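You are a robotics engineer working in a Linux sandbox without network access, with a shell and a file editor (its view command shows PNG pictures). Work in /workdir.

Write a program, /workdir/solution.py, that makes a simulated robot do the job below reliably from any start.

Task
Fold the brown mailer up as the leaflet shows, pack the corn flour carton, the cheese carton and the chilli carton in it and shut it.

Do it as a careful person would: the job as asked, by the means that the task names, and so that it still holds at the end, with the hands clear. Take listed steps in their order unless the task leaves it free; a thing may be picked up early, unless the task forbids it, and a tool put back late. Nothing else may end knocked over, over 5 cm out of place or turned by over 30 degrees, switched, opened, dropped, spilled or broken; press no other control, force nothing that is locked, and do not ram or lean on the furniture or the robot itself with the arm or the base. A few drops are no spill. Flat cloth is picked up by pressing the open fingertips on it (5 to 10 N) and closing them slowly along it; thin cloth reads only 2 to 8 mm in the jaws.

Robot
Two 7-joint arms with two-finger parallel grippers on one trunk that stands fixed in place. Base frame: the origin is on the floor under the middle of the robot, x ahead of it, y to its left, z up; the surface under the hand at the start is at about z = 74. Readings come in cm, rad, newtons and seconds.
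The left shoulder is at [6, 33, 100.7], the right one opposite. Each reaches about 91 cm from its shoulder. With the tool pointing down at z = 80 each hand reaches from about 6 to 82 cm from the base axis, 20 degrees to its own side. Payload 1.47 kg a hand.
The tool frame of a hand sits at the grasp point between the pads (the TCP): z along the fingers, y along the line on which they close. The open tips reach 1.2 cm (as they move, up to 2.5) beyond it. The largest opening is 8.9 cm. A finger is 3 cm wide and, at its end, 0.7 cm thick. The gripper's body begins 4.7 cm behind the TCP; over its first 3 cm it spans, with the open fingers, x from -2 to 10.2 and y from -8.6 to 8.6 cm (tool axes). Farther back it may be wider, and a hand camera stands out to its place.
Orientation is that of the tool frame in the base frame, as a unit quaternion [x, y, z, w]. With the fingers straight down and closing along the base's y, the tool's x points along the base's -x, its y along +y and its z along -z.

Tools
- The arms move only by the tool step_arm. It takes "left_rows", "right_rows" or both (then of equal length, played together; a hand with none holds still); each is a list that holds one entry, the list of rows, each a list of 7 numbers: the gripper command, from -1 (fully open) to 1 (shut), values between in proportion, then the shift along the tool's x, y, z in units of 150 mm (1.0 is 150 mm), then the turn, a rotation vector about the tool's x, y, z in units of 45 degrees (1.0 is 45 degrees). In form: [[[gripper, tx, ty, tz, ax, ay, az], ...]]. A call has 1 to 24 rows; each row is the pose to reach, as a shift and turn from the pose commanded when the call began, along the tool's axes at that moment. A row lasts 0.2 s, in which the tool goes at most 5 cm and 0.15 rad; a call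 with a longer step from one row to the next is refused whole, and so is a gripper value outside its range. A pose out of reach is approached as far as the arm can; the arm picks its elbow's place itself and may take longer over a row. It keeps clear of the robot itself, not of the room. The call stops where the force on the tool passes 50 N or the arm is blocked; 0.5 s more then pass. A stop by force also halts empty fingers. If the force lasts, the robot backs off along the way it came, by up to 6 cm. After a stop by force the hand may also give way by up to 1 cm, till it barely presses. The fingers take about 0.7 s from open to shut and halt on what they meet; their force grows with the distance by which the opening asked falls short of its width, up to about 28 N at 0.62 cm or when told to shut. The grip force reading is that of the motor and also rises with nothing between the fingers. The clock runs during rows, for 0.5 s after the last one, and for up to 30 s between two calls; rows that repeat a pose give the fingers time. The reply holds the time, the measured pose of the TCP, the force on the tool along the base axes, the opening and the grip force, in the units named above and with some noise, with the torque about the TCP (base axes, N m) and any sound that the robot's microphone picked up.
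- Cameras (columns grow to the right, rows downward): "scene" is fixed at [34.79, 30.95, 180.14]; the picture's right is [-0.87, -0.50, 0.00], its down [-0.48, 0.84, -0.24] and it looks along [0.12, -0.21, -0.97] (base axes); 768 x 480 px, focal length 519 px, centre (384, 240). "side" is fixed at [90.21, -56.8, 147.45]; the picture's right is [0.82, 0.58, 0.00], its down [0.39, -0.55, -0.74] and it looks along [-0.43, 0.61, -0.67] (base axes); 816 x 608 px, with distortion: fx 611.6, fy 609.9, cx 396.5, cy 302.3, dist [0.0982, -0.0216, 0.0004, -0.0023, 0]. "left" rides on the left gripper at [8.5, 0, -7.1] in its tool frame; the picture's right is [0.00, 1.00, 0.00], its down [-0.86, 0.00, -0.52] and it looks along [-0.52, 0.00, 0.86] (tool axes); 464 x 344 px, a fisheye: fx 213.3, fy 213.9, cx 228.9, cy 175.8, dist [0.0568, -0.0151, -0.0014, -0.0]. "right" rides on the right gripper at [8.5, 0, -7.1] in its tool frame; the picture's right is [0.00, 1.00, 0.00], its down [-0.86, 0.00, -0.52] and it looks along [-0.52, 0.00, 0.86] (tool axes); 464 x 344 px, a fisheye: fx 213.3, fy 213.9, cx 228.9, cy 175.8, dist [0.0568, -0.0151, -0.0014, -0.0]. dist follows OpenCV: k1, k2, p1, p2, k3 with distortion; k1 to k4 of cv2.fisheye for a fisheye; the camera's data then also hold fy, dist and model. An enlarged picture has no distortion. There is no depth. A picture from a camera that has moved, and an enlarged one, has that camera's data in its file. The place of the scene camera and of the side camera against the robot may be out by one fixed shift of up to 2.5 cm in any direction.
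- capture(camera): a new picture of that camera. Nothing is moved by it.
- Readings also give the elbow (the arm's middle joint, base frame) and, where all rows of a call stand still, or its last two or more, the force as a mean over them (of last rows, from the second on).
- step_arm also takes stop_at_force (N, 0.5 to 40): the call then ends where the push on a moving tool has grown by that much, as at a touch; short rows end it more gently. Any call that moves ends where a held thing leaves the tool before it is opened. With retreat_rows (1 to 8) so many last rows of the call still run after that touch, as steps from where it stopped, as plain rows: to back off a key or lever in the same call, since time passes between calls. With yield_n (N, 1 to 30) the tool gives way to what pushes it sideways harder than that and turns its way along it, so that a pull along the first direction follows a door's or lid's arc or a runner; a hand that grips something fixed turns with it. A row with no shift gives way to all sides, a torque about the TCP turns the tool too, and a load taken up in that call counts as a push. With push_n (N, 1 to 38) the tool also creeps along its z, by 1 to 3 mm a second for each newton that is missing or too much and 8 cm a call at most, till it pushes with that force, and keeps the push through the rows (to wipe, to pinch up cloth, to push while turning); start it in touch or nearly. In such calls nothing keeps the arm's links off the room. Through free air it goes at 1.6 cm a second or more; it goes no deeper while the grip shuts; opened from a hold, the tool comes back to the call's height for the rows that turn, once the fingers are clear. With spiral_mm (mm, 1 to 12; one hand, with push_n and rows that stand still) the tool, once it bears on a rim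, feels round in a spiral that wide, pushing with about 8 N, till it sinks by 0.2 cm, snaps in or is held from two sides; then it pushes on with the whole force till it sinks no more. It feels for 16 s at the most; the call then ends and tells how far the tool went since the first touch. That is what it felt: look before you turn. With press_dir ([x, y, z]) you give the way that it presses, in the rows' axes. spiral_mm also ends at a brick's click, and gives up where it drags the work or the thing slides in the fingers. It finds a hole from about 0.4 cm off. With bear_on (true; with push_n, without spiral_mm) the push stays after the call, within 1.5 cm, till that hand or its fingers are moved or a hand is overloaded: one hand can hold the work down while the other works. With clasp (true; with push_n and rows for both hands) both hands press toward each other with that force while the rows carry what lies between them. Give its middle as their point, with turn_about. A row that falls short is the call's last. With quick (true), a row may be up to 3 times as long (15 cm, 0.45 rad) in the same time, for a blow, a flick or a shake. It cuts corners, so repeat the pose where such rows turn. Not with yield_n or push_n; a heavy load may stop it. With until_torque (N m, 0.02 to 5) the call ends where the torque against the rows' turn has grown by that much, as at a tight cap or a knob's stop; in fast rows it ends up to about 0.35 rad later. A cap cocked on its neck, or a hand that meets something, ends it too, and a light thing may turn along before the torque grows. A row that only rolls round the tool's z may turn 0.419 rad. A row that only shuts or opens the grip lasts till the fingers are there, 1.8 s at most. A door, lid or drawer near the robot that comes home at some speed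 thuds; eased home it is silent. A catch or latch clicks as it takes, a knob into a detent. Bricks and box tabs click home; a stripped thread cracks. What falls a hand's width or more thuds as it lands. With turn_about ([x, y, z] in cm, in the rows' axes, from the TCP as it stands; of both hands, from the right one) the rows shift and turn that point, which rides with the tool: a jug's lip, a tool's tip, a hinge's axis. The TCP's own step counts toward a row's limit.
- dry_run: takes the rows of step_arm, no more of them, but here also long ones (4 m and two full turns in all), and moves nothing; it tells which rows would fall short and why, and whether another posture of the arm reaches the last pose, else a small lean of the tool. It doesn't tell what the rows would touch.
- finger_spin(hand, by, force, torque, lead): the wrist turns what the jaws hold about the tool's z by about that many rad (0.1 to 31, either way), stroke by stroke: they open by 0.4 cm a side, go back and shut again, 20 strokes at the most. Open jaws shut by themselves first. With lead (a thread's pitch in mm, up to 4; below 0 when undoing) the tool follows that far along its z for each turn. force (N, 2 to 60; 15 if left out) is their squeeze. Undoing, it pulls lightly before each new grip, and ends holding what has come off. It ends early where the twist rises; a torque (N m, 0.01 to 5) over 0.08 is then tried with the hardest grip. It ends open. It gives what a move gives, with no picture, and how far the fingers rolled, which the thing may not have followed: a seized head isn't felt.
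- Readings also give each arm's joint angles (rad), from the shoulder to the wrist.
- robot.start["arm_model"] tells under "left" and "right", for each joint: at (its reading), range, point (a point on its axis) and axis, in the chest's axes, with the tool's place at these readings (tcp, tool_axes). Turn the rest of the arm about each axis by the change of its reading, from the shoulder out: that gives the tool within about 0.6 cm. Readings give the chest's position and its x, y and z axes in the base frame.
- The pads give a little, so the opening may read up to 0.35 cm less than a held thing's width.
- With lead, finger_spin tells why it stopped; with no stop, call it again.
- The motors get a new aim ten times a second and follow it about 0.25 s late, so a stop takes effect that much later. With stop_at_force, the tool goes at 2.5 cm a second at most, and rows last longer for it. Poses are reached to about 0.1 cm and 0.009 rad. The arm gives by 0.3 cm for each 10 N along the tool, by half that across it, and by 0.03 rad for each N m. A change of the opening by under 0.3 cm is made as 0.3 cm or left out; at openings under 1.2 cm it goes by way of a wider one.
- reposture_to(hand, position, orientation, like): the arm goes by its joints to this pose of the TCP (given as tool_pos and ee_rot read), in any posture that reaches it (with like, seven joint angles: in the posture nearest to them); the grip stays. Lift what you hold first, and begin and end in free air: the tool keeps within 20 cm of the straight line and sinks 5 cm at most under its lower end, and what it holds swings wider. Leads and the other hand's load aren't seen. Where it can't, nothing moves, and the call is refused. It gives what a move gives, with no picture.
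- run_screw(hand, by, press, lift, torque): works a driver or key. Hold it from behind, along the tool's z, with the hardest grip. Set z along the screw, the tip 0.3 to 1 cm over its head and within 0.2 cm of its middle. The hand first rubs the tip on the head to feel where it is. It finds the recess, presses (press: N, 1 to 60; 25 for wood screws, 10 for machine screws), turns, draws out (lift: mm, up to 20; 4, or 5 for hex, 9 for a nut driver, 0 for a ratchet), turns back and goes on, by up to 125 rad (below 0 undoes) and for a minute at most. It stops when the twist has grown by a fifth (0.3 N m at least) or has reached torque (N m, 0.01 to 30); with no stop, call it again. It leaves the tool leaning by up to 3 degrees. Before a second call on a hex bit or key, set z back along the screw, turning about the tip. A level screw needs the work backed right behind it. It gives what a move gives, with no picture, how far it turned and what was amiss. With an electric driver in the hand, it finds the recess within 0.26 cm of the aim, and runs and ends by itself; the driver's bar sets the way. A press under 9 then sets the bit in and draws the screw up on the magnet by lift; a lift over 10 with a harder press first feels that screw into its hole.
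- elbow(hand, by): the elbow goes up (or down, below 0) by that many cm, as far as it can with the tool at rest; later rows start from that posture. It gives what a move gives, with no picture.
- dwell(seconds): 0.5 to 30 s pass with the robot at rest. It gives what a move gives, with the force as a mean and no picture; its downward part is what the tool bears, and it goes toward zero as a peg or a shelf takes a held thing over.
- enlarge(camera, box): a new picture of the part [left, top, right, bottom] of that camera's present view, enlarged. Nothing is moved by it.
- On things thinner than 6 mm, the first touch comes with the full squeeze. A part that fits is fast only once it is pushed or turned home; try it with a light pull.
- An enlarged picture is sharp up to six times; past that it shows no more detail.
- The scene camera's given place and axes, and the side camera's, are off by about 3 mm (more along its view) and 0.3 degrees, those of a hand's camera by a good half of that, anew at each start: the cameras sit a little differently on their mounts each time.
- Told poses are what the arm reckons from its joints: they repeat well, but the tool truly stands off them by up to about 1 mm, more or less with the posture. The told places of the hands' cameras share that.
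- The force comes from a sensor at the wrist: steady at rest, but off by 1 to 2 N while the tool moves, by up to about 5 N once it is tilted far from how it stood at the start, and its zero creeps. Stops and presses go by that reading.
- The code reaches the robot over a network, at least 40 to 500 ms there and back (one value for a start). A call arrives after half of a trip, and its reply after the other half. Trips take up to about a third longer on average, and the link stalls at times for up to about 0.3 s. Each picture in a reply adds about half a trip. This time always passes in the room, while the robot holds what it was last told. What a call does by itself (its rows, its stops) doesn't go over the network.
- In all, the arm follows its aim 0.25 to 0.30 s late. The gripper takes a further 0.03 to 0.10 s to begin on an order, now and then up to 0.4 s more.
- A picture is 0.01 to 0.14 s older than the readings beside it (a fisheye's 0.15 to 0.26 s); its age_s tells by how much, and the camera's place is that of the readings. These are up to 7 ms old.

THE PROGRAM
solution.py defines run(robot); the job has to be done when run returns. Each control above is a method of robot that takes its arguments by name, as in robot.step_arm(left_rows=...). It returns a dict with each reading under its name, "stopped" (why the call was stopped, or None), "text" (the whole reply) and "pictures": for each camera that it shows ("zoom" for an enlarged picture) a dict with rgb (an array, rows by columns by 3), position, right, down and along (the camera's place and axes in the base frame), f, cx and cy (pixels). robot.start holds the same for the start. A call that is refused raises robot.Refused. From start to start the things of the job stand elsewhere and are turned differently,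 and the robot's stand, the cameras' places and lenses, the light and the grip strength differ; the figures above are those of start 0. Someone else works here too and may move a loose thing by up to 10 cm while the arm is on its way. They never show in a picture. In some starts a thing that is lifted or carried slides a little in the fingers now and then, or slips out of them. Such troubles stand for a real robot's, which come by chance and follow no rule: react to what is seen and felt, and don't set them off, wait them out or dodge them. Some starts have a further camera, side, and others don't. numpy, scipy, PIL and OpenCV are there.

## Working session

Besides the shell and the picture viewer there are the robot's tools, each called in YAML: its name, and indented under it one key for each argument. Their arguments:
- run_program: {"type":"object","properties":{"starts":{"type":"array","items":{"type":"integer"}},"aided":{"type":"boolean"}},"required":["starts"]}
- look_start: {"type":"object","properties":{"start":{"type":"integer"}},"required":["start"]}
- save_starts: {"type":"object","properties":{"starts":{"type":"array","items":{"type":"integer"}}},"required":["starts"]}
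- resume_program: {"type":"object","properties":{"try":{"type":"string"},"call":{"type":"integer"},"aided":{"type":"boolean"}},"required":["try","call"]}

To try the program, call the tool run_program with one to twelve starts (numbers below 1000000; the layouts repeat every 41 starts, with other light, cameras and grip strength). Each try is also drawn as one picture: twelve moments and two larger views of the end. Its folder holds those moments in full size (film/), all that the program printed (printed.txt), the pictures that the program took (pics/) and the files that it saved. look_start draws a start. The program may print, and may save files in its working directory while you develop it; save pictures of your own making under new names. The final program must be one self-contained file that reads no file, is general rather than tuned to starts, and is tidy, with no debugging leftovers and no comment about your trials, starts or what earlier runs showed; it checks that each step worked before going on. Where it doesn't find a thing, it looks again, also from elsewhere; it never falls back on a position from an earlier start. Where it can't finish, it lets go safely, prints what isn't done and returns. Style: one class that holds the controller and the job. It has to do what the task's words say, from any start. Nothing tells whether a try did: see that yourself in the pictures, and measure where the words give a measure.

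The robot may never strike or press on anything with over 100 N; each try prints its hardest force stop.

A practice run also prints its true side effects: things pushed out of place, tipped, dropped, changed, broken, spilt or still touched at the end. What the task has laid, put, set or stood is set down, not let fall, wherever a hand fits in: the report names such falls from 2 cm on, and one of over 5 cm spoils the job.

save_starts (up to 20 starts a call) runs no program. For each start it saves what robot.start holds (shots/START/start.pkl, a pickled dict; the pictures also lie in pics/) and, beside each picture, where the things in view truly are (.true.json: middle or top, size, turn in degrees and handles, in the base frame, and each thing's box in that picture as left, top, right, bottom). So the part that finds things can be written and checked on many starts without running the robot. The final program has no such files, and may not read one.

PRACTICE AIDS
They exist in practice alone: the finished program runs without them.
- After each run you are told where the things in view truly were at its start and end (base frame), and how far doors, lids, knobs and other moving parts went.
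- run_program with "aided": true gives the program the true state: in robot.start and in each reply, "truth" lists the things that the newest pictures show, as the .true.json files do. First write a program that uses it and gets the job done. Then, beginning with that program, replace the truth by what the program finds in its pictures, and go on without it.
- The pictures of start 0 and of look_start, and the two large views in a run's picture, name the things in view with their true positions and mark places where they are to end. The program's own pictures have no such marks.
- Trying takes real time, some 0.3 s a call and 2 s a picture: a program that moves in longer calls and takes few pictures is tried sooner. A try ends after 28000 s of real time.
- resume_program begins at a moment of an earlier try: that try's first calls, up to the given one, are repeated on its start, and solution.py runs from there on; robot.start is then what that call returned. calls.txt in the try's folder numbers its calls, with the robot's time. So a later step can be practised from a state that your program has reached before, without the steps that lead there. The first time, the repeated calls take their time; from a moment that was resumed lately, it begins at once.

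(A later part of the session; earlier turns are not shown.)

```bash
cd /workdir && sed -n 1,380p src/d_job.py
```

```text
    # ---------------------------------------------------------------- finding the things

    def upright(self, hand, inward=0.0):
        """Fingers down in the base frame, the camera turned inward from the robot's side."""
        return rot(Z, -self.SIDE[hand] * inward) @ np.diag([-1.0, 1, -1])

    def overview(self, x, y):
        self.play({hand: [(vec(x, -side * y, self.table + 27), self.upright(hand), 0)]
                   for hand, side in self.SIDE.items()}, hold=1)
        return [self.view(hand) for hand in self.HANDS]

    def survey(self):
        for hand in self.HANDS:
            self.untwist(hand)
        views = []
        for x, y in ((35, 22), (50, 34), (45, 14)):
            views += self.overview(x, y)
            self.edge = self.edge or self.find_edge(views)
            faces = self.mailer_faces(self.angles)
            guess, _ = self.search(faces, 'card', views, (self.edge + 18, 4, 0), (20, 28, 180), (2, 2, 6))
            self.pose, share = self.fit(lambda _: faces, guess, (3, 3, 8), 'card', views)
            if all([share > 0.6] + [self.find_carton(name, views) for name in self.CARTONS]):
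                return
        raise RuntimeError('the mailer and the three cartons were not all found')

    def find_carton(self, name, views, near=None, span=14):
        faces = self.carton_faces(name)
        guess, spans = ((self.edge + 28, 2, 0), (26, 58, 80)) if near is None else ((*near[:2], 0), (span, span, 80))
        guess, _ = self.search(faces, name, views, guess, spans, (2, 2, 20))
        guess, score = self.search(faces, name, views, guess, (2, 2, 20), (0.5, 0.5, 10))
        pose, share = max((self.fit(lambda _: faces, guess + (0, 0, turn), (3, 3, 20), name, views, (8, 6, 4, 3))
                           for turn in (0, 45, 90, 135)), key=lambda found: found[1])
        found = score > 0.2 and share > 0.45
        if found:
            self.cartons[name] = pose
        return found

    def locate(self, *hands):
        """Looks at the mailer and updates its pose and the angles of the panels that are free to swing."""
        def build(values):
            return self.mailer_faces({**self.angles, **dict(zip(self.loose, values))})

        def fit_from(pose):
            return self.fit(build, [*pose, *(self.angles[name] for name in self.loose)],
                            [2, 2, 6, *self.loose.values()], 'card', views, (20, 14, 14, 9, 6, 4, 3))

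        views = self.views = [self.view(hand) for hand in hands]
        values, share = fit_from(self.pose)
        if share < 0.65:
            guess, _ = self.search(self.mailer_faces(self.angles), 'card', views, self.pose, (14, 14, 42), (2, 2, 6))
            values, share = max((values, share), fit_from(guess), key=lambda found: found[1])
        if share < 0.4:
            raise RuntimeError('the mailer was lost from sight')
        self.pose = values[:3]
        self.angles.update(zip(self.loose, values[3:]))

    def shows_instead(self, angles):
        """Whether the last look shows card where it would only be if panels had these angles."""
        found = []
        for view in self.views:
            feared, hoped = (self.silhouette(view, self.mailer_faces({**self.angles, **change}), self.pose)
                             for change in (angles, {}))
            telling = (cv2.erode(feared, np.ones((3, 3))) > cv2.dilate(hoped, np.ones((7, 7)))) & view['lit']
            found.extend(self.tint(view, 'card')[telling])
        return len(found) > 30 and np.mean(found) > 0.5

    def expect(self, angles, doubt=None):
        """Notes the angles that panels should now have; with a doubt, the next looks measure them."""
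        self.angles.update(angles)
        for name in angles:
            self.loose.pop(name, None)
            if doubt:
                self.loose[name] = doubt

    # ---------------------------------------------------------------- cartons

    def pick(self, name, stretch=False):
        """Grips the carton across its width and returns the hand; to stretch, it leans toward the robot."""
        width = self.CARTONS[name][1]
        for _ in range(5):
            before = self.cartons[name]
            hand = 'left' if before[1] > self.pose[1] else 'right'
            place, axes = self.grasp_pose(hand, name, stretch)
            self.play({hand: [(place + 14 * Z, axes, width + 3)]}, hold=1)
            if not self.find_carton(name, [self.view(hand)], before):
                self.stand_by(hand)
                if not self.find_carton(name, [self.view(either) for either in self.HANDS]):
                    self.find_carton(name, self.overview(self.edge + 22, 34))
                continue
            place, axes = self.grasp_pose(hand, name, stretch)
            if np.linalg.norm((self.cartons[name] - before)[:2]) > 3:
                continue
            self.play({hand: [(place + 9 * Z, axes), place + 2.5 * Z]}, hold=1)
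            aligned = np.linalg.norm(self.tip(hand) - place - 2.5 * Z) < 1.2 and np.allclose(self.axes[hand], axes, atol=0.15)
            if aligned and not self.play({hand: [place]}, stop_at_force=5):
                self.set_jaws(hand, width + 0.6, hold=1)
                self.set_jaws(hand, width - 0.3, hold=4)
                if self.holds(hand, name):
                    self.picked_at = place
                    return hand
                self.set_jaws(hand, width + 3)
            self.play({hand: [self.tip(hand) + 12 * Z]})
            self.stand_by(hand)
        raise RuntimeError(f'the {name} carton could not be picked up')

    def grasp_pose(self, hand, name, stretch):
        x, y, yaw = self.cartons[name]
        inward = (15 - self.SIDE[hand] * yaw) % 180 - 15
        axes = self.upright(hand, inward)
        lean = -self.LEAN if stretch and inward > 80 else self.LEAN
        return vec(x, y, self.table + 0.7) + self.OFF_MIDDLE * axes[:, 0], axes @ rot(Y, -lean)

    def holds(self, hand, name):
        return self.width(hand) > self.CARTONS[name][1] - 0.2 and self.reading[hand + '_gripper_force'] > 4

    def blank_goal(self):
        """Where the flat blank is worked on: within reach, with its front wall on the table."""
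        x = max(self.edge + 11.3, min(self.edge + 15.5, 47.5))
        return vec(x, ramp(x, (51, 56), (-3, -9)), -90)

    def parking_cost(self, name, places):
        """Grows as a carton at these places would lie in the way of the folding or out of easy reach."""
        goal = self.blank_goal()
        rim = np.concatenate([face[0, ::2] for face in self.mailer_faces(self.angles).values()])
        slide = self.placed(self.BLANK_MIDDLE, goal) - self.placed(self.BLANK_MIDDLE, self.pose)
        swept = np.concatenate([self.placed(rim, self.pose) + k * slide for k in np.linspace(0, 1, 5)])[:, :2]
        others = np.array([pose[:2] for other, pose in self.cartons.items() if other != name])
        to_blank, to_others = (np.linalg.norm(places[:, None] - things, axis=2).min(1) for things in (swept, others))
        reach = np.hypot(places[:, 0] - 6, abs(places[:, 1]) - 33)
        lacks = (36 - abs(places[:, 1] - goal[1]), 8 - to_blank, 12 - to_others, reach - 61, 27 - reach)
        return np.maximum(lacks, 0).sum(0)

    def clear_table(self):
        """Puts the cartons that lie in the way of the folding aside."""
        for name in sorted(self.CARTONS, key=lambda name: -abs(self.cartons[name][1])):
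            for _ in range(4):
                here = self.cartons[name][:2]
                ys = np.arange(32, 50 if here[1] > self.pose[1] else 45) * np.sign(here[1] - self.pose[1])
                places = self.grid(np.arange(self.edge + 8, self.edge + 38, 2), ys, 0).reshape(-1, 3)[:, :2]
                costs = self.parking_cost(name, places)
                if self.parking_cost(name, here[None])[0] < costs.min() + 1:
                    break
                self.park(name, places[(costs + 0.02 * np.linalg.norm(places - here, axis=1)).argmin()])

    def park(self, name, where):
        hand = self.pick(name, stretch=True)
        place = vec(*where, self.table + 0.7) + self.OFF_MIDDLE * self.upright(hand, 20)[:, 0]
        axes = self.upright(hand, 20) @ rot(Y, math.copysign(self.LEAN, self.axes[hand][2, 0]))
        self.play({hand: [self.tip(hand) + 3.2 * Z, (place + 3.2 * Z, axes), place + 1.2 * Z]}, speed=14)
        if self.holds(hand, name):
            self.play({hand: [place - 0.1 * Z]}, stop_at_force=3)
            self.cartons[name] = vec(*where, -self.SIDE[hand] * 20)
        self.set_jaws(hand, self.CARTONS[name][1] + 3)
        self.play({hand: [place + 18 * Z]}, hold=1)
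        view = self.view(hand)
        self.find_carton(name, [view], where) or self.find_carton(name, [view])

    def pack(self, name, across):
        """Lays the carton in the box, this far to the right of its middle."""
        for _ in range(4):
            hand = self.pick(name)
            holder, goal = self.OTHER[hand], self.SIDE[hand] * across
            self.shift(hand, 3.2 * Z)
            self.steady_box(holder)
            self.lay_in(hand, name, np.clip(goal, -2.7, 2.7))
            now = self.find_in_box(hand, name)
            for _ in range(3):
                if now is not None and abs(goal) > 2.7 and abs(goal) - now * np.sign(goal) > 0.45:
                    self.slide_aside(hand, now, goal, self.CARTONS[name][1])
                    now = self.find_in_box(hand, name)
            self.shift(holder, vec(4, 0, 8))
            for either in self.HANDS:
                self.stand_by(either)
            if now is not None:
                return
        raise RuntimeError(f'the {name} carton could not be laid in the box')

    def steady_box(self, hand):
        """Rests the fingertips on this hand's side wall."""
        for _ in range(3):
            self.locate(hand)
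            self.move(hand, (vec(15, -1.5, 13), rot(Y, 45) @ self.ACROSS, 0), vec(10.05, -1.5, 7.8))
            self.settle(hand, 10)
            if abs(self.at(hand)[2] - 7.1) < 0.6:
                return
            self.shift(hand, vec(4, 0, 8))
            self.stand_by(hand)
        raise RuntimeError('the box could not be steadied')

    def lay_in(self, hand, name, x):
        """Carries the carton low over the table, lifts it over the wall and lowers it until it bears."""
        before, over = vec(17, -0.6, 8.5), vec(x, -0.6, 8.5)
        self.move(hand, (vec(21, -0.6, 3.9), rot(X, self.LEAN) @ self.ACROSS), speed=14)
        if self.holds(hand, name):
            self.move(hand, before, over, speed=14)
        if self.holds(hand, name):
            self.move(hand, over - 5.2 * Z, stop_at_force=4)
            self.settle(hand, 5)
            if self.at(hand)[2] > 2 and self.holds(hand, name):
                self.move(hand, over, before, vec(26, -0.6, 2.5), speed=14)
                self.settle(hand, 5)
        self.cartons[name] = vec(*self.tip(hand)[:2], self.pose[2] + 90)
        self.set_jaws(hand, self.CARTONS[name][1] + 0.6)

    def find_in_box(self, hand, name):
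        """Where the carton lies across the box, or None if it is not in it."""
        length, width, height = self.CARTONS[name]
        self.move(hand, self.at(hand) * (1, 0, 0) + 13 * Z, (None, None, 0), hold=2)
        self.locate(hand)
        view, xs = self.views[0], np.arange(-10, 10.01, 0.1)
        floor = self.grid(xs * self.SIDE[hand], np.arange(-5.5, 6.01, 0.1), height + 0.3)
        cover = self.sample(self.tint(view, name), self.project(view, self.placed(floor, self.pose))).sum(1)
        area = np.convolve(cover, np.ones(int(5 * width) * 2 + 1), 'same') / 100
        return xs[area.argmax()] if area.max() > 0.3 * length * width else None

    def slide_aside(self, hand, now, goal, width):
        """Pushes the carton toward a side wall with the back of a finger."""
        way = np.sign(goal)
        behind = np.clip(now - way * (width / 2 + 1.9), -6, 6)
        self.move(hand, vec(behind, -0.2, 9), vec(behind, -0.2, 2.6))
        self.settle(hand, 5)
        self.shift(hand, 0.5 * Z, (goal - way * (width / 2 + 1.4) - behind) * X, speed=6)
        self.shift(hand, vec(-0.5 * way, -0.5, 3))

    # ---------------------------------------------------------------- sliding the blank

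    def slide_blank(self, goal):
        """Slides and turns the blank on the table under both hands' fingertips, stroke by stroke."""
        for _ in range(12):
            self.locate(*self.HANDS)
            turn = wrap(goal[2] - self.pose[2])
            travel = self.placed(self.BLANK_MIDDLE, goal) - self.placed(self.BLANK_MIDDLE, self.pose)
            if abs(turn) < 3 and np.linalg.norm(travel) < 1.2:
                return
            turn = 0 if abs(turn) > 40 and np.linalg.norm(travel) > 6 else np.clip(1.1 * turn, -44, 44)
            pivot, middle = self.placed(1.5 * Y, self.pose), self.placed(self.BLANK_MIDDLE, self.pose)
            starts = {hand: (pivot - rot(Z, -turn / 2) @ Y * 11 * side, rot(Z, -turn / 2) @ self.upright(hand, 24))
                      for hand, side in self.SIDE.items()}
            self.play({hand: [(place + 16 * Z, axes, self.OPEN), place - 0.3 * Z] for hand, (place, axes) in starts.items()})
            self.play({hand: [None] for hand in self.HANDS}, hold=6, push_n=10)
            self.play({hand: [(middle + rot(Z, k * turn) @ (self.tip(hand) - middle) + 1.1 * k * travel,
                               rot(Z, k * turn) @ self.axes[hand]) for k in np.linspace(0.25, 1, 4)]
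                       for hand in self.HANDS}, speed=6, hold=1, push_n=10)
            turned = middle + rot(Z, 0.9 * turn) @ (self.placed(0 * Y, self.pose) - middle) + travel
            self.pose = vec(*turned[:2], self.pose[2] + 0.9 * turn)
            self.play({hand: [self.tip(hand) + 10 * Z,
                              (vec(max(self.pose[0], 38), self.pose[1] - 22 * side, self.table + 22), self.upright(hand), 0)]
                       for hand, side in self.SIDE.items()}, hold=1)
        raise RuntimeError('the blank could not be slid into place')

    # ---------------------------------------------------------------- front and back wall

    def hold_base(self, hand, x, opening):
        self.bear_on(hand, x, 0.5, rot(X, 5) @ self.ACROSS, opening)

    def hold_flap(self, hand):
        self.bear_on(hand, 20.5, 0, rot(Y, 35) @ self.ALONG, self.OPEN)

    def let_up(self, hand):
        self.shift(hand, vec(0, -1, 13))
        self.stand_by(hand)

    def raise_lid(self, hand):
        """Leaves the hand pinching its wing of the lid, with the lid and the back wall upright."""
        holder = self.OTHER[hand]
        for squeeze in (6.4, 6.4, 7.2, 7.2, 8):
            self.hold_base(holder, 2, self.OPEN)
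            self.stand_by(hand)
            self.locate(hand)
            if self.peel(hand, squeeze) and self.scoop_lid(hand):
                self.expect({'back': 90, 'lid': 0}, 4)
                return
            self.shift(hand, vec(4, 0, 8))
            self.stand_by(hand)
            self.let_up(holder)
            self.expect({'back': 6}, 8)
            self.locate(*self.HANDS)
        raise RuntimeError('the lid could not be lifted off the table')

    def peel(self, hand, squeeze):
        """Lifts the lid by friction on its wing's far edge, so that the back crease takes a first set."""
        slant = rot(Z, -19.5)
        outward, axes = slant @ Y, slant @ rot(Z, 2) @ rot(X, -3.5) @ self.ALONG
        pad = axes @ self.far_pad(self.OPEN, 0.2, 1.35)
        edge = vec(12.4, 23.7, 0) - 1.35 * slant @ X
        self.move(hand, (edge + 1.2 * outward + 8 * Z - pad, axes, self.OPEN), edge + 1.2 * outward + Z - pad, hold=3)
        free = self.force(hand)
        self.move(hand, edge + 1.2 * outward - 0.5 * Z - pad, speed=1, stop_at_force=2)
        edge[2] = (self.at(hand) + pad)[2] - 0.02
        gap, push = 0.8, 0
        while push < squeeze:
            gap -= 0.2 if push < 2 else 0.12
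            if gap < -1.4:
                return False
            self.move(hand, edge + gap * outward - pad, hold=3)
            push = (self.force(hand) - free) @ outward
        crease = vec(0, 6.4, edge[2])
        arm = edge + gap * outward - crease
        self.move(hand, *[crease + rot(X, a) @ (arm - ramp(a, (0, 12), (0, 0.15)) * Y) - pad for a in range(2, 49, 2)], hold=3)
        push = (self.force(hand) - free) @ rot(X, 48) @ outward
        self.shift(hand, vec(0, 2, 2))
        return push > 1.5

    def scoop_lid(self, hand):
        """Gets a finger under the lifted wing, swings the lid upright and pinches the wing."""
        def pose(angle, radius, opening=self.OPEN):
            late = ramp(angle, (25, 75), (0, 1))
            axes = rot(Z, 17 * (1 - late)) @ rot(Y, 45 * late) @ self.ALONG
            contact = vec(11.8 + 2.4 * late, 6.4, 0.15) + rot(X, angle) @ Y * (radius - 1.3 * late)
            return contact - axes @ self.far_pad(opening, 2.7 + 0.7 * late, 1.5 * (1 - late)), axes, opening

        place, axes, _ = pose(11, 19)
        self.move(hand, (place + 6 * Z, axes), place, hold=3)
        free = self.force(hand)
        for radius in np.arange(18.2, 16, -0.2):
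            self.move(hand, pose(11, radius), hold=3)
            if (self.force(hand) - free)[1] > 2.5:
                break
        else:
            return False
        self.move(hand, *[pose(a, radius) for a in (14, 17, 20, *range(25, 91, 5))], speed=12, hold=1)
        self.move(hand, *[pose(90, radius, opening) for opening in (7, 5, 3, 1.5, 0)], hold=4)
        return self.pinches_card(hand)

    def pinches_card(self, hand):
        return 0.12 < self.width(hand) < 0.7

    def start_front_crease(self, hand):
        """Holds the front wall down and lifts the rest of the blank by the pinched wing."""
        holder = self.OTHER[hand]
        self.let_up(holder)
        self.locate(holder)
        self.bear_on(holder, 4, -9.4, self.ACROSS, self.OPEN, 20)
        start = self.at(hand)
        arc = [start + 12.6 * (rot(X, a) @ Y - Y) for a in range(0, 69, 4)]
        self.move(hand, *arc[1:], *arc[:7:-1], speed=12, hold=1)
        self.shift(holder, vec(1, -3, 6), vec(12, 0, 12))
        self.move(hand, *arc[6::-2], speed=8, hold=1)
        self.stand_by(holder)
        self.expect({'front': 32}, 10)
        self.locate(holder)
        self.hold_base(holder, 5, 0)
        self.set_jaws(hand, 3, hold=1)
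        self.shift(hand, vec(7, 0, 7))
        self.stand_by(hand)
        self.expect({'back': 39}, 10)
        self.locate(hand)
        if min(self.angles['front'], self.angles['back']) < 15:
            raise RuntimeError('the front and back crease took no set')

    def fold_front(self, hand):
        """Folds the front wall far over the base, so that it springs back to nearly upright."""
        def pose(angle, gap=0.0):
            axes = rot(X, ramp(angle, (30, 100), (12, 0))) @ self.ACROSS
            radius = ramp(angle, (30, 70, 100, 130), (6.3, 6, 4.8, 5.4)) + gap
            contact = vec(7.3, -6.4, 0.15) + rot(-X, angle) @ vec(0, -radius, -0.15)
            return contact - axes @ vec(-1.55, 0, -ramp(angle, (30, 70, 95), (2.2, 1.5, 0))), axes

        if self.pose[0] < 43:
            self.let_up(self.OTHER[hand])
            self.slide_blank(vec(min(45, self.edge + 23), -3, -90))
            self.hold_base(self.OTHER[hand], 5, 0)
            self.locate(hand)
        self.move(hand, vec(10, -15, 12), pose(28, 1.7))
        self.move(hand, *map(pose, range(30, 133, 6)), speed=6, hold=1)
        self.move(hand, *map(pose, range(136, 177, 4)), speed=6, stop_at_force=11)
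        self.move(hand, *map(pose, np.linspace(140, 75, 8)), pose(70, 1)[0] + 9 * Z, speed=10)
        self.stand_by(hand)
        self.expect({'front': 71}, 10)

    def fold_back(self, hand):
        """The same for the back wall: first by the wing, then by the wall itself."""
        def pose(angle, inward=0.0, gap=0.0):
            axes = rot(X, -15 * inward) @ rot(Y, 45 * (1 - inward)) @ self.ALONG
            normal = rot(X, angle) @ Z
            contact = vec(12.6 - 6.4 * inward, 6.4, 0.15) + rot(X, angle) @ vec(0, 13 - 7.5 * inward, -0.15 - gap)
            depth = ramp(angle, (70, 95), (2.5, 0))
            lead = max(normal @ axes @ vec(a, b, -depth) for a in (-1.6, 1.6) for b in (-0.65, 0.65))
            return contact - lead * normal, axes
```

```bash
cd /workdir && sed -n 380,740p src/d_job.py
```

```text
        self.let_up(self.OTHER[hand])
        self.hold_flap(self.OTHER[hand])
        self.locate(hand)
        first = self.angles['back'] - 10
        place, axes = pose(first, gap=1)
        self.move(hand, (vec(24, 6, 18), axes), place + vec(9, 0, 4), place)
        self.move(hand, *map(pose, np.linspace(first, 120, 16)), speed=12)
        inward = [pose(120 + 5 * k, k) for k in np.linspace(0, 1, 7)]
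        self.move(hand, *inward, speed=10, hold=1)
        self.move(hand, *[pose(a, 1) for a in range(130, 171, 4)], speed=6, stop_at_force=11)
        self.move(hand, pose(135, 1), *inward[::-1], *map(pose, range(112, 63, -8)), speed=15)
        self.shift(hand, vec(9, 0, 6))
        self.stand_by(hand)
        self.expect({'back': 73}, 10)
        self.locate(hand)
        if min(self.angles['front'], self.angles['back']) < 55:
            raise RuntimeError('the front and back wall do not stay up')

    # ---------------------------------------------------------------- ears and side walls

    def fold_ear(self, hand, wall):
        """Folds the ear nearly flat on its wall, so that it springs back to a right angle."""
        end = 1 if wall == 'back' else -1
        up = rot(X, end * self.angles[wall]) @ Y * end
        inward = end * np.cross(X, up)
        crease = vec(10.5, 6.4 * end, 0.15) + 2.8 * up

        def pose(angle, gap=0.0):
            axes = rot(Z, -end * ramp(angle, (70, 160), (0, 35))) @ rot(Y, 50) @ self.ACROSS
            cos, sin = math.cos(math.radians(angle)), math.sin(math.radians(angle))
            normal = cos * inward - sin * X
            lead = 0.15 + gap + abs(normal @ axes[:, :2]) @ (1.6, 0.65)
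            place = crease + 4.2 * (cos * X + sin * inward) - lead * normal
            return place + up * max(0, 1.3 - place[2]) / up[2], axes

        (place, axes), steep = pose(-10, 1.5), rot(Y, 30) @ self.ACROSS
        self.move(hand, (place + vec(8, 0, 9), steep, 0), (place + vec(4, 0, 3), axes), place)
        self.move(hand, *map(pose, np.linspace(-10, 175, 17)), speed=10, hold=1)
        self.move(hand, *map(pose, np.linspace(155, 70, 6)), (pose(70)[0] + vec(4, 0, 5), steep), speed=15)
        self.expect({f'{hand} {wall} ear': 85})
        if wall in self.loose:
            self.expect({wall: min(self.angles[wall], 57)}, 8)

    def fold_ears(self, hand):
        """Folds all four ears. The hand ends gripping the front wall."""
        for worker in (hand, self.OTHER[hand]):
            if worker != hand:
                self.pinch_front(hand, 15)
                self.let_up(worker)
                self.locate(worker)
            for wall in ('front', 'back'):
                for _ in range(3):
                    self.fold_ear(worker, wall)
                    self.stand_by(worker)
                    self.locate(worker)
                    if not self.shows_instead({f'{worker} {wall} ear': 5}):
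                        break
                else:
                    raise RuntimeError(f'the {worker} {wall} ear could not be folded')

    def right_back_wall(self, hand):
        """Pushes the back wall up again, which the work on its ears has let sag."""
        def pose(angle):
            return vec(11.2, 7.15, 0.15) + rot(X, angle) @ vec(0, 10, -0.15), rot(Y, 50) @ self.ALONG

        self.move(hand, (vec(23, 8, 13), pose(0)[1]), pose(35)[0] + vec(9, 0, 5), pose(35))
        self.move(hand, *map(pose, np.linspace(35, 96, 8)), speed=10, hold=2)
        self.move(hand, pose(80), pose(70), pose(65)[0] + vec(10, 0, 6), speed=10)
        self.stand_by(hand)
        self.expect({'back': 71}, 8)

    def pinch_front(self, hand, lean=0):
        """Grips the front wall from above and holds it at this lean, which keeps the box in place."""
        axes = rot(X, lean) @ rot(Y, 20) @ self.ALONG
        grip = vec(6, -6.4, 0.15) + rot(X, lean) @ Z * 2.85
        for _ in range(3):
            self.locate(hand)
            sag = 90 - lean - self.angles['front']
            opening, aside = ramp(sag, (0, 15), (6, self.OPEN)), -0.07 * sag * Y
            self.move(hand, (grip + aside - 13 * axes[:, 2], axes, opening), grip + aside)
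            self.move(hand, *[(grip + k * aside, None, k * opening) for k in np.linspace(0.85, 0, 7)], hold=4)
            if self.pinches_card(hand):
                self.expect({'front': 90 - lean})
                return
            self.let_go_wall(hand)
            self.stand_by(hand)
        raise RuntimeError('the front wall could not be gripped')

    def let_go_wall(self, hand):
        self.set_jaws(hand, 4, hold=2)
        self.shift(hand, vec(3, 0, 9))

    def roll_pose(self, outer, inner):
        """Jaws astride the side flap, with its outer wall and its inner wall at these angles."""
        def ray(angle):
            return rot(-Y, angle) @ X

        knee = vec(10.82, 0, 0.15) + 6.51 * ray(outer) + 0.68 * ray(outer + inner / 2)
        contact = knee + ramp(inner, (90, 150), (4.4, 5.55)) * ray(outer + inner) + 0.15 * ray(outer + inner - 90)
        tilt = rot(Y, ramp(inner, (0, 60, 90, 135, 180), (45, 45, 36, 14, 0)))
        across = tilt @ X
        contact = contact + across * 0.65 * np.clip(-4 * ray(outer + inner + 90) @ across, 0, 1)
        opening = np.clip((10.97 - contact[0]) / across[0], 0, min(ramp(inner, (0, 60), (0, 7)), 8.5))
        axes = tilt @ rot(Z, ramp(outer, (35, 83), (-35, 0))) @ self.ACROSS
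        return contact + across * opening / 2 - tilt @ Z * self.shortening(opening), axes, opening

    def raise_side(self, hand):
        """The other hand tips the box so that a finger gets under the side flap, which it then folds up."""
        holder = self.OTHER[hand]
        place, axes = self.at(holder), self.attitude(holder)
        heel, tip = 10.9 * X, rot(Y, 8)
        for _ in range(3):
            self.move(hand, (vec(28, -2, 14), *self.roll_pose(0, 0)[1:]), vec(28, 0, 1.5))
            self.move(holder, (heel + tip @ (place - heel), tip @ axes), hold=1)
            self.move(hand, vec(22.3, 0, 1.5), speed=8)
            self.move(holder, (place, axes), hold=1)
            self.move(hand, *[self.roll_pose(a, 0) for a in range(20, 98, 7)], speed=10, hold=1)
            self.move(hand, *[self.roll_pose(a, 0) for a in range(84, 35, -12)], vec(27, 0, 14), speed=12)
            self.stand_by(hand)
            self.expect({f'{hand} outer': 50}, 10)
            self.locate(hand)
            if not self.shows_instead({f'{hand} outer': 0}):
                self.expect({f'{hand} outer': self.angles[f'{hand} outer']})
                return
        raise RuntimeError(f'the {hand} side wall could not be raised')

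    def raise_sides(self, hand):
        """Raises both side flaps while front and back still lean, so that the ears cannot catch on them."""
        other = self.OTHER[hand]
        self.right_back_wall(hand)
        self.raise_side(hand)
        self.let_go_wall(other)
        self.stand_by(other)
        self.expect({'front': 72}, 8)
        self.pinch_front(hand, 15)
        self.locate(other)
        self.raise_side(other)

    def start_roll(self, hand):
        """Stands the outer wall up and bends the inner wall over between the jaws."""
        self.move(hand, (vec(28, -1, 14), *self.roll_pose(0, 0)[1:]), vec(27.5, 0, 4.5), self.roll_pose(13, 0))
        self.move(hand, *[self.roll_pose(a, 0) for a in range(20, 91, 7)], speed=10, hold=1)
        self.move(hand, *[self.roll_pose(90, a) for a in range(10, 61, 10)], speed=8, hold=1)
        self.lower_elbow(hand)

    def clamp_ears(self, hand):
        """Rests the fingertips on this side's two ears and draws them together, which stands both their walls up."""
        self.move(hand, (vec(10.7, -2, 12), self.ALONG, self.OPEN), vec(10.7, 0.6, 9), vec(10.7, 0.6, 6.6))
        self.press(hand, 6, 6)
        self.press(hand, 7, 2, *[(vec(10.7, ramp(opening, (5.6, 8.9), (0, 0.6)), self.at(hand)[2]), None, opening)
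                                 for opening in np.linspace(8.5, 4.4, 15)])

    def squeeze_side(self, hand):
        """Squeezes the foot of the double wall shut, which also draws the box to just where it is thought to be."""
        height = 1.5
        for attempt in range(4):
            if attempt:
                height = ramp(self.width(hand), (1.5, 2), (0.9, 1.5))
                self.set_jaws(hand, self.width(hand) + 0.6, hold=1)
            self.move(hand, (vec(10.4, 0, height), self.ACROSS), (vec(10.48, 0, height), None, 0), speed=4, hold=10)
            if self.width(hand) < 1.02:
                break
        if self.width(hand) < 0.7:
            raise RuntimeError(f'the {hand} side wall could not be gripped')

    def seat_tabs(self, hand):
        """Presses the double wall down with the gripper's body. The jaws end astride it."""
        self.set_jaws(hand, 1.35, hold=2)
        self.move(hand, vec(10.48, 0, 1.5), (vec(10.48, 0.3, 2), rot(X, 24) @ self.ACROSS), speed=5, hold=1)
        self.settle(hand, 10)
        self.press(hand, 25, 12)
        self.set_jaws(hand, 2.5, hold=2)
        self.shift(hand, vec(0, -0.3, 1.8), speed=8)
        self.move(hand, (vec(10.4, 0, 2.3), self.ACROSS), speed=5)

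    def lock_side(self, hand):
        """Rolls the inner wall in, then squeezes and presses the double wall until its tabs click home."""
        clicks = self.clicks
        self.move(hand, *[self.roll_pose(90, a) for a in range(70, 161, 10)], speed=8, hold=1)
        self.move(hand, (vec(9.9, 0, 1.4), None, 2.2), (vec(10.2, 0, 1.5), None, 1.5), speed=4, hold=2)
        for _ in range(5):
            self.squeeze_side(hand)
            self.seat_tabs(hand)
            if self.clicks > clicks:
                self.expect({f'{hand} {panel}': 90 for panel in ('outer', 'top', 'inner', 'front ear', 'back ear')})
                self.expect({'front': 90, 'back': 89})
                return
        raise RuntimeError(f'the {hand} side wall did not lock')

    def first_side(self, hand):
        holder = self.OTHER[hand]
        self.start_roll(hand)
        self.let_go_wall(holder)
        self.clamp_ears(holder)
        self.lock_side(hand)
        self.shift(holder, 9 * Z, speed=8)
        self.stand_by(holder)

    def second_side(self, hand):
        """The other hand is still astride the first side wall, and holds the box by it."""
        holder = self.OTHER[hand]
        self.expect({f'{hand} outer': 35}, 10)
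        self.locate(hand)
        self.squeeze_side(holder)
        self.start_roll(hand)
        self.lock_side(hand)
        self.set_jaws(holder, 2.5, hold=2)
        for either in self.HANDS:
            self.move(either, vec(10.5, -0.5, 4), vec(10.5, -2, 10), speed=12)
            self.stand_by(either)
        self.locate(*self.HANDS)
        for either in self.HANDS:
            if self.shows_instead({f'{either} outer': 52, f'{either} top': 50, f'{either} inner': 60}):
                raise RuntimeError(f'the {either} side wall came undone')

    # ---------------------------------------------------------------- the lid

    def lid_corner(self, lid):
        """The crease between lid and tuck; the lid's angle is 0 upright and 90 shut."""
        return vec(0, 6.4, 6.67) + rot(X, lid) @ Z * 12.43

    def crease_tuck(self, hand):
        """Pinches the tuck and turns it far over, while the lid leans back to spare the wrist."""
        slanted = rot(Y, 55) @ self.ALONG

        def pose(tuck, lid=0.0, gap=0.0):
            turn = rot(X, tuck + lid)
            return self.lid_corner(lid) + 5 * X + turn @ (3.2 * Z - gap * slanted[:, 2]), turn @ slanted

        lid = self.angles['lid']
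        self.move(hand, vec(24, -2, 28), (*pose(0, lid, 9), 6), pose(0, lid))
        self.move(hand, (*pose(0), 0), hold=4)
        if not self.pinches_card(hand):
            raise RuntimeError('the tuck could not be gripped')
        self.move(hand, *[pose(a, ramp(a, (50, 128), (0, -30))) for a in np.linspace(0, 128, 16)], speed=12, hold=1)
        self.move(hand, *[pose(a, ramp(a, (70, 128), (4, -30))) for a in np.linspace(128, 70, 7)], (None, None, 3), hold=2)
        self.move(hand, pose(70, 0, 7))
        self.stand_by(hand)
        self.expect({'tuck': 65}, 10)

    def crease_wing(self, hand):
        """Folds the wing nearly flat on the lid between the jaws, so that it springs back to a right angle."""
        axes = rot(Y, 72) @ self.ALONG

        def pose(angle, gap=0.0):
            cos, sin = math.cos(math.radians(angle)), math.sin(math.radians(angle))
            contact = vec(9.68, 6.4, 12.9) + 4.1 * vec(cos, -sin, 0) + (0.15 + gap) * vec(sin, cos, 0)
            contact += vec(0.5 * sin, 0.65 * np.clip(4 * cos, 0, 1), 0)
            opening = max(0, 6.55 + ramp(angle, (90, 150), (0.6, 0)) - contact[1])
            return contact + Y * opening / 2 + axes[:, 2] * self.shortening(opening), axes, opening

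        place = pose(-12, 0.8)[0]
        self.move(hand, (place + vec(10, 0, 6), axes, 0), place)
        self.move(hand, *map(pose, np.linspace(-12, 165, 17)), speed=8, hold=3)
        self.move(hand, *map(pose, np.linspace(155, 75, 6)), pose(75)[0] + vec(9, 0, 3), speed=10)
        self.stand_by(hand)
        self.expect({f'{hand} wing': 88}, 8)

    def crease_flaps(self):
        for hand in ('right', 'left'):
            holder = self.OTHER[hand]
            self.pinch_front(holder)
            self.locate(hand)
            if hand == 'right':
                self.crease_tuck(hand)
            self.crease_wing(hand)
            self.let_go_wall(holder)
            self.stand_by(holder)

    def corner_pose(self, lid, tuck, radius, slack=0.0, opening=None):
        """Jaws astride the lid's corner: one fingertip on the lid, the other at this radius on the tuck."""
        tilt = max(0, lid - 43)
        rear, slope = math.radians(lid - tilt), math.radians(lid - tilt + tuck - 90)
        depth = radius * math.sin(slope) - 0.15 * math.cos(slope)
        back = max(depth, 0) * math.tan(rear) + 0.15 / math.cos(rear) + slack
        opening = opening or back + radius * math.cos(slope) + 0.15 * math.sin(slope)
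        place = self.lid_corner(lid) + rot(X, tilt) @ vec(0, back - opening / 2, -depth - self.shortening(opening))
        return place, rot(X, tilt) @ self.ALONG, opening

    def shut(self, hand):
        """Carries the lid down by its corner with the tuck bent in, then presses it home."""
        def carried(lid, opening=None):
            stages = (6, 30, 45, 73)
            return self.corner_pose(lid, ramp(lid, stages, (92, 122, 125, 125)), ramp(lid, stages, (4.7, 4, 3.4, 3.1)),
                                    opening=opening)

        def pushed(lid, tilt, radius):
            axes = rot(X, tilt) @ self.ALONG
            return vec(0, 6.4, 6.67) + rot(X, lid) @ vec(0, 0.15, radius) - axes @ self.far_pad(7.5, 0), axes

        self.locate(*self.HANDS)
        place, axes, opening = self.corner_pose(0, 62, 4.7, 1.8)
        self.move(hand, (vec(20, -3, 29), axes, opening), place + 6 * Z, place)
        self.move(hand, self.corner_pose(3, 78, 4.7, 0.8), self.corner_pose(6, 92, 4.7, 0.3), speed=5, hold=1)
        self.move(hand, *map(carried, np.linspace(10, 73, 15)), speed=6, hold=2)
        self.move(hand, carried(73, 6), carried(73, 7.5), speed=4, hold=1)
        self.move(hand, pushed(76, 20, 8.2), pushed(82, 8, 8.6), pushed(88, 3, 9), speed=5, hold=1)
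        self.press(hand, 10, 8)
        if self.at(hand)[2] > 5.9:
            self.press(hand, 16, 8)
        home = self.at(hand)[2] < 5.9
        self.shift(hand, 12 * Z, speed=8)
        self.stand_by(hand)
        self.expect({'lid': 90}, 15)
        self.expect({'tuck': 90, 'left wing': 90, 'right wing': 90})
        self.locate(*self.HANDS)
        if not home or self.angles['lid'] < 82:
            raise RuntimeError('the lid does not stay shut')

    # ---------------------------------------------------------------- the job

    def steps(self):
        return [
            ('finding the things', self.survey),
            ('putting the cartons aside', self.clear_table),
            ('turning the blank', lambda: self.slide_blank(self.blank_goal())),
            ('raising the lid', lambda: self.raise_lid('right')),
            ('creasing the front wall', lambda: self.start_front_crease('right')),
            ('folding the front wall', lambda: self.fold_front('right')),
            ('folding the back wall', lambda: self.fold_back('right')),
            ('folding the ears', lambda: self.fold_ears('right')),
            ('raising the side walls', lambda: self.raise_sides('left')),
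            ('rolling the right side wall', lambda: self.first_side('right')),
            ('rolling the left side wall', lambda: self.second_side('left')),
            ('packing the corn flour', lambda: self.pack('corn flour', -6.2)),
            ('packing the cheese', lambda: self.pack('cheese', 6.45)),
            ('packing the chilli', lambda: self.pack('chilli', 0.25)),
            ('folding the tuck and the wings', self.crease_flaps),
            ('shutting the lid', lambda: self.shut('right')),
        ]

    def let_go(self):
        for hand in self.HANDS:
            try:
                self.sync(hand)
                if any(self.holds(hand, name) for name in self.CARTONS):
                    self.play({hand: [vec(*place[:2], self.table + 9) for place in (self.tip(hand), self.picked_at)]}, speed=8)
                    self.play({hand: [self.picked_at]}, stop_at_force=4)
                self.set_jaws(hand, min(self.OPEN, self.width(hand) + 1))
                self.play({hand: [self.tip(hand) - 8 * self.axes[hand][:, 2]]}, speed=8)
            except (RuntimeError, self.robot.Refused) as trouble:
                print(f'The {hand} hand could not draw back: {trouble}')

    def work(self):
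        steps = self.steps()
        for done, (_, step) in enumerate(steps):
            try:
                step()
            except (RuntimeError, self.robot.Refused) as trouble:
                self.let_go()
                print(f'Gave up: {trouble}. Not done: ' + ', '.join(name for name, _ in steps[done:]) + '.')
                return
        print('The mailer is folded, packed and shut.')
```

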